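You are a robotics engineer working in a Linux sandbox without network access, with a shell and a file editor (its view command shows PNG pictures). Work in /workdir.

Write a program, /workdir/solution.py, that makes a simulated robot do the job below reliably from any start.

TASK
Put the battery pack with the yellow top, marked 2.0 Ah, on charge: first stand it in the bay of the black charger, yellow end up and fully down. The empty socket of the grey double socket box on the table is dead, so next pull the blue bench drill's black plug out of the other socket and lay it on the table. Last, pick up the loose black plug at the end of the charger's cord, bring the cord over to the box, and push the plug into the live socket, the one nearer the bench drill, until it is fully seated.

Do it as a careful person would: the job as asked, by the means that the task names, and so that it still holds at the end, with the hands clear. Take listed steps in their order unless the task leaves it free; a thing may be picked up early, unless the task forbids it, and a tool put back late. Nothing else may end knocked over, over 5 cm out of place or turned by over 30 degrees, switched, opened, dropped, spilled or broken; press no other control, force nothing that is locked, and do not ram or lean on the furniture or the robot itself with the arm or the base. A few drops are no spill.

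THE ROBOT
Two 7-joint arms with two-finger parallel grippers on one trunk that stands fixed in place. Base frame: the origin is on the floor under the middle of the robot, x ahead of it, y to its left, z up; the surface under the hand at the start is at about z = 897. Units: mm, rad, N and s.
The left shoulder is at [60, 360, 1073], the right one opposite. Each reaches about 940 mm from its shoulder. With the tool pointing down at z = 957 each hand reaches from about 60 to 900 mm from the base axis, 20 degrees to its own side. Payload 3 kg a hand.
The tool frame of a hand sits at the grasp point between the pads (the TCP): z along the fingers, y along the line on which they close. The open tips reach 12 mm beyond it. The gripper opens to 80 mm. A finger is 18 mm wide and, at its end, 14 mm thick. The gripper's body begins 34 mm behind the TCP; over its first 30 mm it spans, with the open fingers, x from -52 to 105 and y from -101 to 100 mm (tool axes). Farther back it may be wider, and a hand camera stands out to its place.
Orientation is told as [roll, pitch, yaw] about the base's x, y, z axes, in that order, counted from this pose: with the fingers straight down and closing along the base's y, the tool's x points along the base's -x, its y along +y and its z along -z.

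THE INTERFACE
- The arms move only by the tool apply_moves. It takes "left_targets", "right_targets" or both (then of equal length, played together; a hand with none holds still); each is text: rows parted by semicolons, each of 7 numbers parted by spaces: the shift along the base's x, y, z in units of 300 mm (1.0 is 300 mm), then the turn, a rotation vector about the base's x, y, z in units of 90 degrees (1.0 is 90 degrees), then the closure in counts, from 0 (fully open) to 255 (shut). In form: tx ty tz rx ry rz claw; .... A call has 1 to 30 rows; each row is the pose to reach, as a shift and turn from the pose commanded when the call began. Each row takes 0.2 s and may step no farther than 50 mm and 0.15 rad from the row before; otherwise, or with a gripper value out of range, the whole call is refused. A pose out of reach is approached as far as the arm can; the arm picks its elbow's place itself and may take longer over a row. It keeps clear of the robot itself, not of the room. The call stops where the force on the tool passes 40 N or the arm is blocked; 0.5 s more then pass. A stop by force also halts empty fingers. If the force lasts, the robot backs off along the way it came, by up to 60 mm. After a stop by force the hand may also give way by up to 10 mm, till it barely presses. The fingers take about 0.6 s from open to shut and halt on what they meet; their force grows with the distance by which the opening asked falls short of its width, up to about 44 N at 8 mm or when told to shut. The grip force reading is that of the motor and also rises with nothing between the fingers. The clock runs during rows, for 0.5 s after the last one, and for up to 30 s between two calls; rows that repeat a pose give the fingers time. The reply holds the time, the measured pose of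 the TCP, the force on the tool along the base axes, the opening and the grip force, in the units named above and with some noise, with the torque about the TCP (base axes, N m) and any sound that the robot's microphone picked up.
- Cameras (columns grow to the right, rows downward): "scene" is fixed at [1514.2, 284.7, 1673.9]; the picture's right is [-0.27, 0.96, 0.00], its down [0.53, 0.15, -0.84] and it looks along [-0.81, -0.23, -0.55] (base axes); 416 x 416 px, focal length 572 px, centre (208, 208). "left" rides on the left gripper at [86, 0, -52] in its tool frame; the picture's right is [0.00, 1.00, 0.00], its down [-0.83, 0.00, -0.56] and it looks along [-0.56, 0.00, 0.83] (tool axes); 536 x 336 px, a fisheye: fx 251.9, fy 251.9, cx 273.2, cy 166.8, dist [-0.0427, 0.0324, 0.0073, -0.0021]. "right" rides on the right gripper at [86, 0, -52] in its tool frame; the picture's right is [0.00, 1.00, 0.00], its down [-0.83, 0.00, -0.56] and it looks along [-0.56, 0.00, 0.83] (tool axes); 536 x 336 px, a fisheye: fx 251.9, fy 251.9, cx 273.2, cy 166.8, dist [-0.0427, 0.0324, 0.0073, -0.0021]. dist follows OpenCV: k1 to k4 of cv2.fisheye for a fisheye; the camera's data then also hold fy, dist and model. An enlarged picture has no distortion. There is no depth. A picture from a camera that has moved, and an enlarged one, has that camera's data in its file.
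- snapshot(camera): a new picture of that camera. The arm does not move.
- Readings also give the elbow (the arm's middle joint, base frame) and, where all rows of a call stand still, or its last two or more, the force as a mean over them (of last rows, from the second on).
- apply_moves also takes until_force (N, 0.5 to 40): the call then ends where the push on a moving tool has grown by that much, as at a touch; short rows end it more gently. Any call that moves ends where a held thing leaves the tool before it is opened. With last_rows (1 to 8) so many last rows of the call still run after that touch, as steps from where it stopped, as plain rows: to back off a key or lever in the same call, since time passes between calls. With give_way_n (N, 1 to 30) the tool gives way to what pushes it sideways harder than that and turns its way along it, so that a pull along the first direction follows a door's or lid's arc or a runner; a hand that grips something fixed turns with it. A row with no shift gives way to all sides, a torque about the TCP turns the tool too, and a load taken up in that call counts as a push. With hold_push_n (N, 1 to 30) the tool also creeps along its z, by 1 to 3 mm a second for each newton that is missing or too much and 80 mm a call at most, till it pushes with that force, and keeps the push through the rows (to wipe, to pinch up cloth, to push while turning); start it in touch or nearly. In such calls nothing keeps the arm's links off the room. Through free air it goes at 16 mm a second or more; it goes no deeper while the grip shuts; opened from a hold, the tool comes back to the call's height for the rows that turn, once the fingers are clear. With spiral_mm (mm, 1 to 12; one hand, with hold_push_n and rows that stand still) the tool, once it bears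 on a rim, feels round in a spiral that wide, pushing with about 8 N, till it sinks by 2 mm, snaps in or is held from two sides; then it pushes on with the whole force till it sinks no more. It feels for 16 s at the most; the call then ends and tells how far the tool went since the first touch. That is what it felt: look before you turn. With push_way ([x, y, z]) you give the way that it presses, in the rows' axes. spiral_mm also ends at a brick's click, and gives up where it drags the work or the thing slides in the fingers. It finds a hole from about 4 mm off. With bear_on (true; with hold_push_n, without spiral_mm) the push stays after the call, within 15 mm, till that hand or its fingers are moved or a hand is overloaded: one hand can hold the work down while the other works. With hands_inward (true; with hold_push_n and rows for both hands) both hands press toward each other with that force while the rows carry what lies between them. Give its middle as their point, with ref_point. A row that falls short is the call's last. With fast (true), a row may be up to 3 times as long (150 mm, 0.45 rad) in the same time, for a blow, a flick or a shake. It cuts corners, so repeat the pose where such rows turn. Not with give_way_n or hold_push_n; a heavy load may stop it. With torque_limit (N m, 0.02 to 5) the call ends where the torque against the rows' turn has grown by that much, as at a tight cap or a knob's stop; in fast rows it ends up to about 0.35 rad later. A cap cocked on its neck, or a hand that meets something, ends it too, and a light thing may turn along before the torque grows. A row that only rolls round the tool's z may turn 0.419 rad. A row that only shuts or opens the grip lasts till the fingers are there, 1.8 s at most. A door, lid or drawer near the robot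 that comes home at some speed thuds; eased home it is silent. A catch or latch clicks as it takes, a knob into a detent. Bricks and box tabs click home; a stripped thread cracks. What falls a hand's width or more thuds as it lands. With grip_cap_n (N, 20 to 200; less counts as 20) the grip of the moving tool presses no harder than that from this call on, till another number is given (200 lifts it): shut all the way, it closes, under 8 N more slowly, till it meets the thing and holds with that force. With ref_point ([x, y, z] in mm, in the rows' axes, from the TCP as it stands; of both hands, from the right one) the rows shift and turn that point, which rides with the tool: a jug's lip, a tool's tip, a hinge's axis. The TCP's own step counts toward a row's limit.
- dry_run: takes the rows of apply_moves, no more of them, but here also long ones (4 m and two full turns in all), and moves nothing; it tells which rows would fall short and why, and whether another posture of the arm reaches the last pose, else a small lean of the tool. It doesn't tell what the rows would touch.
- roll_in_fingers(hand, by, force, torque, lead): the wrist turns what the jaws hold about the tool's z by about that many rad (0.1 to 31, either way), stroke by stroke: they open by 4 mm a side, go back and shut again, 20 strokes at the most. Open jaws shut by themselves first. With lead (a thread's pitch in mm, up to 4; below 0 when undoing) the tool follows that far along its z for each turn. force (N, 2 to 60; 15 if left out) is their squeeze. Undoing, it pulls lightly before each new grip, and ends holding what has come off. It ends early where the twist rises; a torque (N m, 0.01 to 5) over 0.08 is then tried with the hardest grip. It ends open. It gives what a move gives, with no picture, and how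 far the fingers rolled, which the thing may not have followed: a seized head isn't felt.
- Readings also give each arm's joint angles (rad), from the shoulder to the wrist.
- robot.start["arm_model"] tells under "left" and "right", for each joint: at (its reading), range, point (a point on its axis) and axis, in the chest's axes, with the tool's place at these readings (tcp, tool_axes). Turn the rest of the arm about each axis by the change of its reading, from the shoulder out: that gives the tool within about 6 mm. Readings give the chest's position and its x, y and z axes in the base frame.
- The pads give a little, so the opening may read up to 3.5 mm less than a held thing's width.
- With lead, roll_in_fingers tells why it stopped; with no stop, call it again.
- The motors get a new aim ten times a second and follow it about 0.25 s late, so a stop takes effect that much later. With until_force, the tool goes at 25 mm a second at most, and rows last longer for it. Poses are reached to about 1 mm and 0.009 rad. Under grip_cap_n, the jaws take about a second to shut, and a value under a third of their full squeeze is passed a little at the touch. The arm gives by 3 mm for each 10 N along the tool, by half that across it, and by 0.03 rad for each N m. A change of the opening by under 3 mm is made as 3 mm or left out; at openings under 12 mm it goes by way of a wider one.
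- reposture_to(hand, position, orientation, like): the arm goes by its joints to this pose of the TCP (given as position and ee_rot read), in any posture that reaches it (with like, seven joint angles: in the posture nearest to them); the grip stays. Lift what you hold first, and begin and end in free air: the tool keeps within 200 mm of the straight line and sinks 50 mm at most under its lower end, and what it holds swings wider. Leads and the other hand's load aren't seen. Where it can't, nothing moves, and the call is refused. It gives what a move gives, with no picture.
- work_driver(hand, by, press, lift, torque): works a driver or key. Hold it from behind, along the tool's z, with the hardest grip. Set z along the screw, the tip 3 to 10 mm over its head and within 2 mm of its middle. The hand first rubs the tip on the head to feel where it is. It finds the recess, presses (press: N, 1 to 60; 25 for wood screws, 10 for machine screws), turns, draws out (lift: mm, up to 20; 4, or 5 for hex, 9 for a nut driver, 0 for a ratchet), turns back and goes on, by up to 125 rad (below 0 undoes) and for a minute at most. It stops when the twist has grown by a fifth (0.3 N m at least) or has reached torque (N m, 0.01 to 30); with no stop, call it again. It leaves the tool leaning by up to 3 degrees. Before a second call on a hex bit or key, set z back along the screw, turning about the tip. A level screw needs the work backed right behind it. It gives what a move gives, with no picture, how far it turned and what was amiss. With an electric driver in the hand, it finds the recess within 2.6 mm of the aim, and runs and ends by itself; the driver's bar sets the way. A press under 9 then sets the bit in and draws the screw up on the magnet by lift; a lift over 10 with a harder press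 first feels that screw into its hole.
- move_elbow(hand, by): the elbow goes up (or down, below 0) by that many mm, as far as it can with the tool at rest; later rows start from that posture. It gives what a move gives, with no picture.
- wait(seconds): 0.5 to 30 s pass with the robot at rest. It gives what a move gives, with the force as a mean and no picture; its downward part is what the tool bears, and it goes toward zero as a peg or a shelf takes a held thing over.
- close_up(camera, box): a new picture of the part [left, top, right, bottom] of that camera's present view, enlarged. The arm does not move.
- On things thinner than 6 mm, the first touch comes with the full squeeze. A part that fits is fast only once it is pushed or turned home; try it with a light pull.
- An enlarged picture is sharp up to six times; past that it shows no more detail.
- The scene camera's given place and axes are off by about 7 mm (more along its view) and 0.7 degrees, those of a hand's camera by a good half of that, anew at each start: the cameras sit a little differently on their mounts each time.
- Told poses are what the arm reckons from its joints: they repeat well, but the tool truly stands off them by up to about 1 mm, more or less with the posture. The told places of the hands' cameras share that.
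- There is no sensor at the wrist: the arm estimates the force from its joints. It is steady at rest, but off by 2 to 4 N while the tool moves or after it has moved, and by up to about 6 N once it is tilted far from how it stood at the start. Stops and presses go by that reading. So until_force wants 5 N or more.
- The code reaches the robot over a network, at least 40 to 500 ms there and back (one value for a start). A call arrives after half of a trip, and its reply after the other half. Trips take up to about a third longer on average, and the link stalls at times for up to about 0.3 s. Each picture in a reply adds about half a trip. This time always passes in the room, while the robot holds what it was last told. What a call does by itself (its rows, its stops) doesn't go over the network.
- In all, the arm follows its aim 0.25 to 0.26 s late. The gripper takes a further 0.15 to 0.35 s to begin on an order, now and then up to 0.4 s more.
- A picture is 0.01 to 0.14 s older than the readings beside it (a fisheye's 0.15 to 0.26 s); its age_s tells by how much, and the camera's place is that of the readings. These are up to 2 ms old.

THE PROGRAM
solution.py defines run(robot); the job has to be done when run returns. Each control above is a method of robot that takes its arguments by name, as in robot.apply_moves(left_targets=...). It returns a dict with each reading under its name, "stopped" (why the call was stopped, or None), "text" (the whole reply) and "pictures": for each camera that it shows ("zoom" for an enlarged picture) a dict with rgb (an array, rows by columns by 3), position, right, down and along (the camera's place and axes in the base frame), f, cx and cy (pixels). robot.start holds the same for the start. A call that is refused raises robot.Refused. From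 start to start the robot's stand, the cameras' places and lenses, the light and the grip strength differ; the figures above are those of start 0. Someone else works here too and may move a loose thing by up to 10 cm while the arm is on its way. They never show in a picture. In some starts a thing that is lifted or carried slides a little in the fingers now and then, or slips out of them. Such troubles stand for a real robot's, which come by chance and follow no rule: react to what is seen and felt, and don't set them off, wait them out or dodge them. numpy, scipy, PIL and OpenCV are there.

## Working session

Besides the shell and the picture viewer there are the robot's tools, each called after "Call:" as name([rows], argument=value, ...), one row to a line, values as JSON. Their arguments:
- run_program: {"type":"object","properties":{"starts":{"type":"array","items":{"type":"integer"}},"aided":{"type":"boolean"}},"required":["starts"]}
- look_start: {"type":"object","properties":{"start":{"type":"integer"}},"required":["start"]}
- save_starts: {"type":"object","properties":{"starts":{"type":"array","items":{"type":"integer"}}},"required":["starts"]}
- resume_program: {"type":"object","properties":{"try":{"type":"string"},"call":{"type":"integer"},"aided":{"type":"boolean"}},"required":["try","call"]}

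Start 0 reads:
time_s: 0.0
left_position: [622.2, 265.3, 1214.4]
left_ee_rot: [0.0, 0.0, 0.002]
left_ft_force: [0.0, 0.0, 0.0]
left_wrist_torque: [0.0, 0.0, 0.0]
left_opening: 80.0
left_finger_force: 0.0
left_joint angles: [0.089, 0.028, 0.08, 1.667, -0.002, 1.447, 0.171]
left_elbow: [150.0, 345.0, 1387.2]
right_position: [581.1, -183.5, 1199.2]
right_ee_rot: [0.0, 0.0, 0.0]
right_ft_force: [0.0, 0.0, 0.0]
right_wrist_torque: [0.0, 0.0, 0.0]
right_opening: 80.0
right_finger_force: 0.2
right_joint angles: [0.237, -0.04, 0.087, 1.787, 0.003, 1.396, 0.323]
right_elbow: [126.1, -337.0, 1392.1]
chest position: [0.0, 0.1, 1073.0]
chest axes: [[1.0, 0.0004, 0.0], [-0.0004, 1.0, 0.0], [0.0, 0.0, 1.0]]
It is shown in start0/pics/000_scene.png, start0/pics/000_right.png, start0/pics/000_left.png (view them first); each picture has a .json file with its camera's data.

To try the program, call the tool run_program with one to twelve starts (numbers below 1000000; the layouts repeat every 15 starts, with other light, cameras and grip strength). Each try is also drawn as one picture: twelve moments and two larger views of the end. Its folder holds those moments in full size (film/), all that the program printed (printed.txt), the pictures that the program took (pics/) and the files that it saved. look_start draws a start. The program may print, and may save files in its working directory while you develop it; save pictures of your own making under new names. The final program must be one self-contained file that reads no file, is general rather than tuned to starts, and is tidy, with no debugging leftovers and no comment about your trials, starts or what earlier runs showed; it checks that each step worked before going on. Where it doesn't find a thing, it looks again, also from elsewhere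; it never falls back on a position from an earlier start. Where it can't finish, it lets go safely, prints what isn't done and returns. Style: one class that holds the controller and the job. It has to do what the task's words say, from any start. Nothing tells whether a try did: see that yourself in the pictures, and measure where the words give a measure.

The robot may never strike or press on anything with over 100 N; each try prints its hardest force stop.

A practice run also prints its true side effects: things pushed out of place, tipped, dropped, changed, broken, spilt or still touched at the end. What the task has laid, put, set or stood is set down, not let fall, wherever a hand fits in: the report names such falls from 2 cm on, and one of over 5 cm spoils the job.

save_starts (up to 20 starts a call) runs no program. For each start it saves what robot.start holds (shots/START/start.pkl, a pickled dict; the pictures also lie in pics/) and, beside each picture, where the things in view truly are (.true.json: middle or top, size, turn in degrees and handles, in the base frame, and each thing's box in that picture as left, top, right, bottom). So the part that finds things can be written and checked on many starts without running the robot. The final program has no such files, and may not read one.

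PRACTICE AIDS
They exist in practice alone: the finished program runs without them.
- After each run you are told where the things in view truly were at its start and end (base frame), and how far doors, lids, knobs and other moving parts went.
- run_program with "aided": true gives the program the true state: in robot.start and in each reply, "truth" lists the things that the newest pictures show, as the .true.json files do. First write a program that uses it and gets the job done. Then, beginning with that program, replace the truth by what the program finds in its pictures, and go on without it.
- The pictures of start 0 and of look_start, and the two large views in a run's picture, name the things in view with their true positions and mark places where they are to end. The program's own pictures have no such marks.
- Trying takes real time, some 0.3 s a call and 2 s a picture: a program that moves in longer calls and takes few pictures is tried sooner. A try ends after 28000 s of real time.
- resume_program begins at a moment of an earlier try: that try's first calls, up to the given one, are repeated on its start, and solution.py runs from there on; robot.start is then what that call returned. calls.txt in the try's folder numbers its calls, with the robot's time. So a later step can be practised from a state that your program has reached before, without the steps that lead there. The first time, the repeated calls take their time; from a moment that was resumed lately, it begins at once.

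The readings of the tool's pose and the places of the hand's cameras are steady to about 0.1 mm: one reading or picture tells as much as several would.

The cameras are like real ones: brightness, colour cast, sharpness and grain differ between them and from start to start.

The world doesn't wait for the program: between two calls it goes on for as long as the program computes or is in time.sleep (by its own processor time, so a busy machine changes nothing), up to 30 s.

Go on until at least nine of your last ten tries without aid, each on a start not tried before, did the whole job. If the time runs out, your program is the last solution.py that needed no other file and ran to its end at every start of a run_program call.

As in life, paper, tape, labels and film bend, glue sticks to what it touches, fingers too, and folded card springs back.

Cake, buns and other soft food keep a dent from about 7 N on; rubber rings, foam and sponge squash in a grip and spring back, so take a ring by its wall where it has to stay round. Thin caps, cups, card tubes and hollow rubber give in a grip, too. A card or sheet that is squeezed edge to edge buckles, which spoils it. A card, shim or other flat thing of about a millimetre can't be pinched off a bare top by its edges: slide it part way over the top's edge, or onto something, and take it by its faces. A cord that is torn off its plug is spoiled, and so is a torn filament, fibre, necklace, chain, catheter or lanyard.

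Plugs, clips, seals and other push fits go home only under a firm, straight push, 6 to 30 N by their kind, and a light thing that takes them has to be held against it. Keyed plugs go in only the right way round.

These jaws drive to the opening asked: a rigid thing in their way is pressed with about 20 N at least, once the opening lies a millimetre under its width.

```bash
cd /workdir; ls -laR . | head -50; for f in start0/pics/*.json; do echo $f; cat $f; echo; done; nproc; python3 -c "import cv2, numpy, scipy; print(cv2.__version__, numpy.__version__, scipy.__version__)"
```

```text
.:
total 16
drwxr-xr-x  4 agent agent 4096 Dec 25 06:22 .
drwxr-xr-x 22 root  root  4096 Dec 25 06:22 ..
drwxr-xr-x  2 agent agent 4096 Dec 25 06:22 pics
drwxr-xr-x  3 agent agent 4096 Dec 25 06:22 start0

./pics:
total 8
drwxr-xr-x 2 agent agent 4096 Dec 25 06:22 .
drwxr-xr-x 4 agent agent 4096 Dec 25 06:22 ..

./start0:
total 12
drwxr-xr-x 3 agent agent 4096 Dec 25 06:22 .
drwxr-xr-x 4 agent agent 4096 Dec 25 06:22 ..
drwxr-xr-x 2 agent agent 4096 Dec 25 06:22 pics

./start0/pics:
total 744
drwxr-xr-x 2 agent agent   4096 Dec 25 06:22 .
drwxr-xr-x 3 agent agent   4096 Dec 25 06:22 ..
-rw-r--r-- 1 agent agent    271 Jan  1  1970 000_left.json
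-rw-r--r-- 1 agent agent 243587 Jan  1  1970 000_left.png
-rw-r--r-- 1 agent agent    270 Jan  1  1970 000_right.json
-rw-r--r-- 1 agent agent 242757 Jan  1  1970 000_right.png
-rw-r--r-- 1 agent agent    195 Jan  1  1970 000_scene.json
-rw-r--r-- 1 agent agent 247300 Jan  1  1970 000_scene.png
start0/pics/000_left.json
{"position": [535.8, 265.0, 1266.0], "right": [-0.0014, 1.0, -0.0006], "down": [0.8274, 0.0015, 0.5615], "along": [0.5615, 0.0002, -0.8274], "f": 251.9, "cx": 273.2, "cy": 166.8, "fy": 251.9, "dist": [-0.0427, 0.0324, 0.0073, -0.0021], "model": "fisheye", "age_s": 0.236}
start0/pics/000_right.json
{"position": [494.7, -183.7, 1250.7], "right": [-0.0, 1.0, -0.0008], "down": [0.8275, 0.0004, 0.5614], "along": [0.5614, -0.0006, -0.8275], "f": 251.9, "cx": 273.2, "cy": 166.8, "fy": 251.9, "dist": [-0.0427, 0.0324, 0.0073, -0.0021], "model": "fisheye", "age_s": 0.226}
start0/pics/000_scene.json
{"position": [1514.2, 284.7, 1673.9], "right": [-0.2704, 0.9627, 0.0], "down": [0.5265, 0.1479, -0.8372], "along": [-0.806, -0.2264, -0.5469], "f": 571.5, "cx": 208.0, "cy": 208.0, "age_s": 0.04}
2
4.12.0 2.3.5 1.16.1
```

View /workdir/start0/pics/000_scene.png

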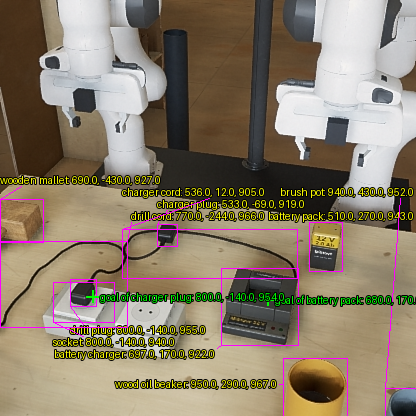

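View /workdir/start0/pics/000_right.png

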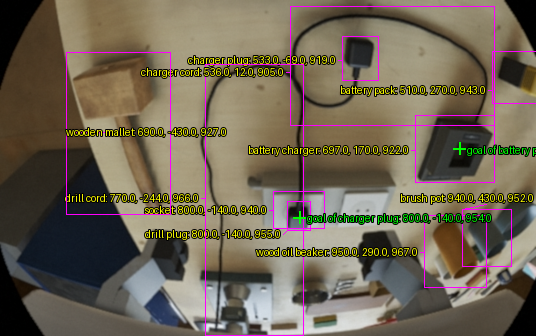

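View /workdir/start0/pics/000_left.png

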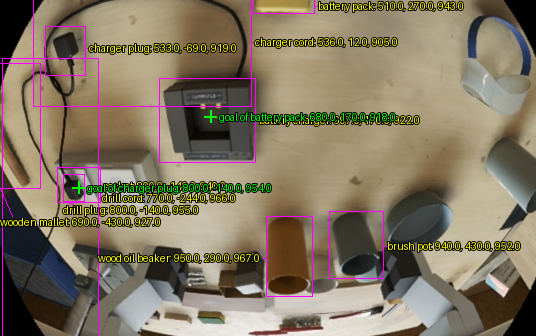

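Call:
save_starts(starts=[0,1,2,3,4,5,6,7,8,9,10,11,12,13,14])

```text
shots/0: start.pkl, pics/000_scene.true.json, pics/000_right.true.json, pics/000_left.true.json
shots/1: start.pkl, pics/000_scene.true.json, pics/000_right.true.json, pics/000_left.true.json
shots/2: start.pkl, pics/000_scene.true.json, pics/000_right.true.json, pics/000_left.true.json
shots/3: start.pkl, pics/000_scene.true.json, pics/000_right.true.json, pics/000_left.true.json
shots/4: start.pkl, pics/000_scene.true.json, pics/000_right.true.json, pics/000_left.true.json
shots/5: start.pkl, pics/000_scene.true.json, pics/000_right.true.json, pics/000_left.true.json
shots/6: start.pkl, pics/000_scene.true.json, pics/000_right.true.json, pics/000_left.true.json
shots/7: start.pkl, pics/000_scene.true.json, pics/000_right.true.json, pics/000_left.true.json
shots/8: start.pkl, pics/000_scene.true.json, pics/000_right.true.json, pics/000_left.true.json
shots/9: start.pkl, pics/000_scene.true.json, pics/000_right.true.json, pics/000_left.true.json
shots/10: start.pkl, pics/000_scene.true.json, pics/000_right.true.json, pics/000_left.true.json
shots/11: start.pkl, pics/000_scene.true.json, pics/000_right.true.json, pics/000_left.true.json
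shots/12: start.pkl, pics/000_scene.true.json, pics/000_right.true.json, pics/000_left.true.json
shots/13: start.pkl, pics/000_scene.true.json, pics/000_right.true.json, pics/000_left.true.json
shots/14: start.pkl, pics/000_scene.true.json, pics/000_right.true.json, pics/000_left.true.json
```

```bash
cd /workdir; ls shots/0/pics; cat shots/0/pics/000_scene.true.json; echo; cat shots/0/pics/000_right.true.json; echo; python3 -c "
import pickle
d=pickle.load(open('shots/0/start.pkl','rb'))
for k,v in d.items():
    if k=='pictures':
        for c,p in v.items(): print(c,{a:(b if a!='rgb' else b.shape) for a,b in p.items()})
    else: print(k,repr(v))
"
```

```text
000_left.json
000_left.png
000_left.true.json
000_right.json
000_right.png
000_right.true.json
000_scene.json
000_scene.png
000_scene.true.json
{"time_s": 0.0, "things": [{"name": "battery pack", "centre": [510.0, 270.0, 943.0], "size": [56.0, 48.0, 92.0], "yaw": 90.0, "tilt": 0, "foot_top_z": [897.0, 989.0], "box": [309, 222, 342, 271]}, {"name": "charger bay", "top": [680.0, 170.0, 918.0], "size": [62.0, 54.0], "yaw": 90.0}, {"name": "drill plug", "centre": [800.0, -140.0, 955.0], "size": [36.0, 40.0, 45.0], "yaw": -90.0, "tilt": 0, "foot_top_z": [932.0, 977.0], "box": [70, 279, 96, 306]}, {"name": "charger plug", "centre": [533.0, -69.0, 919.0], "size": [36.0, 40.0, 45.0], "yaw": 91.0, "tilt": 8, "foot_top_z": [894.0, 944.0], "box": [157, 224, 177, 246]}, {"name": "socket", "centre": [800.0, -140.0, 940.0], "size": [84.0, 84.0, 22.0], "yaw": 90.0, "tilt": 0, "foot_top_z": [929.0, 951.0], "box": [53, 282, 114, 322]}, {"name": "drill cord", "centre": [770.0, -244.0, 966.0], "corners": [[590.0, -149.0, 900.0], [586.0, -261.0, 900.0], [983.0, -280.0, 1217.0], [983.0, -280.0, 1217.0]], "top_z": 1217.0, "box": [0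, 241, 127, 327]}, {"name": "battery charger", "centre": [697.0, 170.0, 922.0], "size": [120.0, 135.0, 50.0], "yaw": 90.0, "tilt": 0, "foot_top_z": [897.0, 947.0], "box": [221, 268, 298, 345]}, {"name": "charger cord", "centre": [536.0, 12.0, 905.0], "corners": [[531.0, 204.0, 900.0], [517.0, -142.0, 904.0], [607.0, -140.0, 908.0], [626.0, 210.0, 907.0]], "top_z": 929.0, "box": [122, 229, 297, 278]}, {"name": "wooden mallet", "centre": [690.0, -430.0, 927.0], "size": [307.0, 115.0, 61.0], "yaw": -180.0, "tilt": 0, "foot_top_z": [897.0, 958.0], "handles": [[759.0, -430.0, 915.0]], "box": [0, 199, 43, 242]}, {"name": "wood oil beaker", "centre": [950.0, 290.0, 967.0], "size": [80.0, 80.0, 140.0], "yaw": 99.0, "tilt": 0, "foot_top_z": [897.0, 1037.0], "box": [283, 358, 347, 416]}, {"name": "brush pot", "centre": [940.0, 430.0, 952.0], "size": [80.0, 80.0, 110.0], "yaw": 114.0, "tilt": 0, "foot_top_z": [897.0, 1007.0], "box": [385, 388, 416, 416]}]}
{"time_s": 0.0, "things": [{"name": "battery pack", "centre": [510.0, 270.0, 943.0], "size": [56.0, 48.0, 92.0], "yaw": 90.0, "tilt": 0, "foot_top_z": [897.0, 989.0], "box": [492, 51, 557, 103]}, {"name": "charger bay", "top": [680.0, 170.0, 918.0], "size": [62.0, 54.0], "yaw": 90.0}, {"name": "drill plug", "centre": [800.0, -140.0, 955.0], "size": [36.0, 40.0, 45.0], "yaw": -90.0, "tilt": 0, "foot_top_z": [932.0, 977.0], "box": [287, 201, 310, 230]}, {"name": "charger plug", "centre": [533.0, -69.0, 919.0], "size": [36.0, 40.0, 45.0], "yaw": 91.0, "tilt": 8, "foot_top_z": [894.0, 944.0], "box": [342, 36, 378, 80]}, {"name": "socket", "centre": [800.0, -140.0, 940.0], "size": [84.0, 84.0, 22.0], "yaw": 90.0, "tilt": 0, "foot_top_z": [929.0, 951.0], "box": [273, 191, 324, 228]}, {"name": "drill cord", "centre": [770.0, -244.0, 966.0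], "corners": [[590.0, -149.0, 900.0], [586.0, -261.0, 900.0], [983.0, -280.0, 1217.0], [983.0, -280.0, 1217.0]], "top_z": 1217.0, "box": [205, 64, 303, 335]}, {"name": "battery charger", "centre": [697.0, 170.0, 922.0], "size": [120.0, 135.0, 50.0], "yaw": 90.0, "tilt": 0, "foot_top_z": [897.0, 947.0], "box": [415, 115, 494, 182]}, {"name": "charger cord", "centre": [536.0, 12.0, 905.0], "corners": [[531.0, 204.0, 900.0], [517.0, -142.0, 904.0], [607.0, -140.0, 908.0], [626.0, 210.0, 907.0]], "top_z": 929.0, "box": [290, 6, 494, 125]}, {"name": "wooden mallet", "centre": [690.0, -430.0, 927.0], "size": [307.0, 115.0, 61.0], "yaw": -180.0, "tilt": 0, "foot_top_z": [897.0, 958.0], "handles": [[759.0, -430.0, 915.0]], "box": [66, 52, 170, 214]}, {"name": "wood oil beaker", "centre": [950.0, 290.0, 967.0], "size": [80.0, 80.0, 140.0], "yaw": 99.0, "tilt": 0, "foot_top_z": [897.0, 1037.0], "box": [424, 215, 486, 287]}, {"name": "brush pot", "centre": [940.0, 430.0, 952.0], "size": [80.0, 80.0, 110.0], "yaw": 114.0, "tilt": 0, "foot_top_z": [897.0, 1007.0], "box": [462, 209, 511, 266]}]}
stopped None
text 'time_s: 0.0\nleft_position: [622.2, 265.3, 1214.4]\nleft_ee_rot: [0.0, 0.0, 0.002]\nleft_ft_force: [0.0, 0.0, 0.0]\nleft_wrist_torque: [0.0, 0.0, 0.0]\nleft_opening: 80.0\nleft_finger_force: 0.0\nleft_joint angles: [0.089, 0.028, 0.08, 1.667, -0.002, 1.447, 0.171]\nleft_elbow: [150.0, 345.0, 1387.2]\nright_position: [581.1, -183.5, 1199.2]\nright_ee_rot: [0.0, 0.0, 0.0]\nright_ft_force: [0.0, 0.0, 0.0]\nright_wrist_torque: [0.0, 0.0, 0.0]\nright_opening: 80.0\nright_finger_force: 0.2\nright_joint angles: [0.237, -0.04, 0.087, 1.787, 0.003, 1.396, 0.323]\nright_elbow: [126.1, -337.0, 1392.1]\nchest position: [0.0, 0.1, 1073.0]\nchest axes: [[1.0, 0.0004, 0.0], [-0.0004, 1.0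, 0.0], [0.0, 0.0, 1.0]]'
time_s 0.0
left_position [622.2, 265.3, 1214.4]
left_ee_rot [0.0, 0.0, 0.002]
left_ft_force [0.0, 0.0, 0.0]
left_wrist_torque [0.0, 0.0, 0.0]
left_opening 80.0
left_finger_force 0.0
left_joint angles [0.089, 0.028, 0.08, 1.667, -0.002, 1.447, 0.171]
left_elbow [150.0, 345.0, 1387.2]
right_position [581.1, -183.5, 1199.2]
right_ee_rot [0.0, 0.0, 0.0]
right_ft_force [0.0, 0.0, 0.0]
right_wrist_torque [0.0, 0.0, 0.0]
right_opening 80.0
right_finger_force 0.2
right_joint angles [0.237, -0.04, 0.087, 1.787, 0.003, 1.396, 0.323]
right_elbow [126.1, -337.0, 1392.1]
chest position [0.0, 0.1, 1073.0]
chest axes [[1.0, 0.0004, 0.0], [-0.0004, 1.0, 0.0], [0.0, 0.0, 1.0]]
scene {'position': array([1514.2,  284.7, 1673.9]), 'right': array([-0.2704,  0.9627,  0.    ]), 'down': array([ 0.5265,  0.1479, -0.8372]), 'along': array([-0.806 , -0.2264, -0.5469]), 'f': 571.5, 'cx': 208.0, 'cy': 208.0, 'age_s': 0.04, 'rgb': (416, 416, 3)}
right {'position': array([ 494.7, -183.7, 1250.7]), 'right': array([-0.e+00,  1.e+00, -8.e-04]), 'down': array([8.275e-01, 4.000e-04, 5.614e-01]), 'along': array([ 5.614e-01, -6.000e-04, -8.275e-01]), 'f': 251.9, 'cx': 273.2, 'cy': 166.8, 'fy': 251.9, 'dist': array([-0.0427,  0.0324,  0.0073, -0.0021]), 'model': 'fisheye', 'age_s': 0.226, 'rgb': (336, 536, 3)}
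left {'position': array([ 535.8,  265. , 1266. ]), 'right': array([-1.4e-03,  1.0e+00, -6.0e-04]), 'down': array([0.8274, 0.0015, 0.5615]), 'along': array([ 5.615e-01,  2.000e-04, -8.274e-01]), 'f': 251.9, 'cx': 273.2, 'cy': 166.8, 'fy': 251.9, 'dist': array([-0.0427,  0.0324,  0.0073, -0.0021]), 'model': 'fisheye', 'age_s': 0.236, 'rgb': (336, 536, 3)}
arm_model {'left': {'at': [0.08884, 0.0274, 0.07994, 1.66679, -0.00209, 1.44775, 0.17052], 'range': [[-2.86234, 2.86234], [-1.72788, 1.72788], [-2.86234, 2.86234], [0.10472, 3.03687], [-2.86234, 2.86234], [-0.57596, 3.12414], [-3.64774, 2.07694]], 'point': [[60.0, 360.0, 0.0], [60.0, 360.0, 0.0], [68.6, 359.2, 315.9], [149.9, 345.4, 313.6], [535.6, 279.7, 348.3], [535.6, 279.7, 348.3], [622.3, 264.9, 241.3]], 'axis': [[0.0, 0.0, -1.0], [0.0887, 0.9961, 0.0], [-0.0273, 0.0024, -0.9996], [0.1679, 0.9858, -0.0022], [-0.9783, 0.1669, 0.123], [0.1682, 0.9858, -0.0002], [0.0002, 0.0001, 1.0]], 'slides': [False, False, False, False, False, False, False], 'tcp': [622.3, 264.9, 141.3], 'tool_axes': [[-1.0, -0.0015, 0.0002], [-0.0015, 1.0, -0.0001], [-0.0002, -0.0001, -1.0]]}, 'right': {'at': [0.23649, -0.04102, 0.08744, 1.78739, 0.00349, 1.39557, 0.32323], 'range': [[-2.86234, 2.86234], [-1.72788, 1.72788], [-2.86234, 2.86234], [0.10472, 3.03687], [-2.86234, 2.86234], [-0.57596, 3.12414], [-3.64774, 2.07694]], 'point': [[60.0, -360.0, 0.0], [60.0, -360.0, 0.0], [47.4, -363.0, 315.7], [125.6, -336.8, 319.1], [497.6, -211.8, 333.2], [497.6, -211.8, 333.2], [581.0, -183.9, 226.2]], 'axis': [[0.0, 0.0, 1.0], [-0.2344, 0.9721, 0.0], [-0.0398, -0.0096, 0.9992], [-0.3183, 0.948, -0.0036], [0.9336, 0.3128, -0.1748], [-0.3177, 0.9482, -0.0002], [-0.0004, -0.0003, -1.0]], 'slides': [False, False, False, False, False, False, False], 'tcp': [581.0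, -183.9, 126.2], 'tool_axes': [[-1.0, 0.0, 0.0004], [0.0, 1.0, -0.0003], [-0.0004, -0.0003, -1.0]]}}
```

```bash
cd /workdir; mkdir -p view; python3 -c "
import pickle,numpy as np
from PIL import Image
ims=[pickle.load(open(f'shots/{i}/start.pkl','rb'))['pictures'] for i in range(15)]
for k,(a,b) in enumerate([(0,8),(8,15)]):
    W=Image.new('RGB',(416*4,416*2))
    for j,i in enumerate(range(a,b)):
        W.paste(Image.fromarray(ims[i]['scene']['rgb']),(416*(j%4),416*(j//4)))
    W.save(f'view/scenes{k}.png')
"
```

```text
(no output)
```

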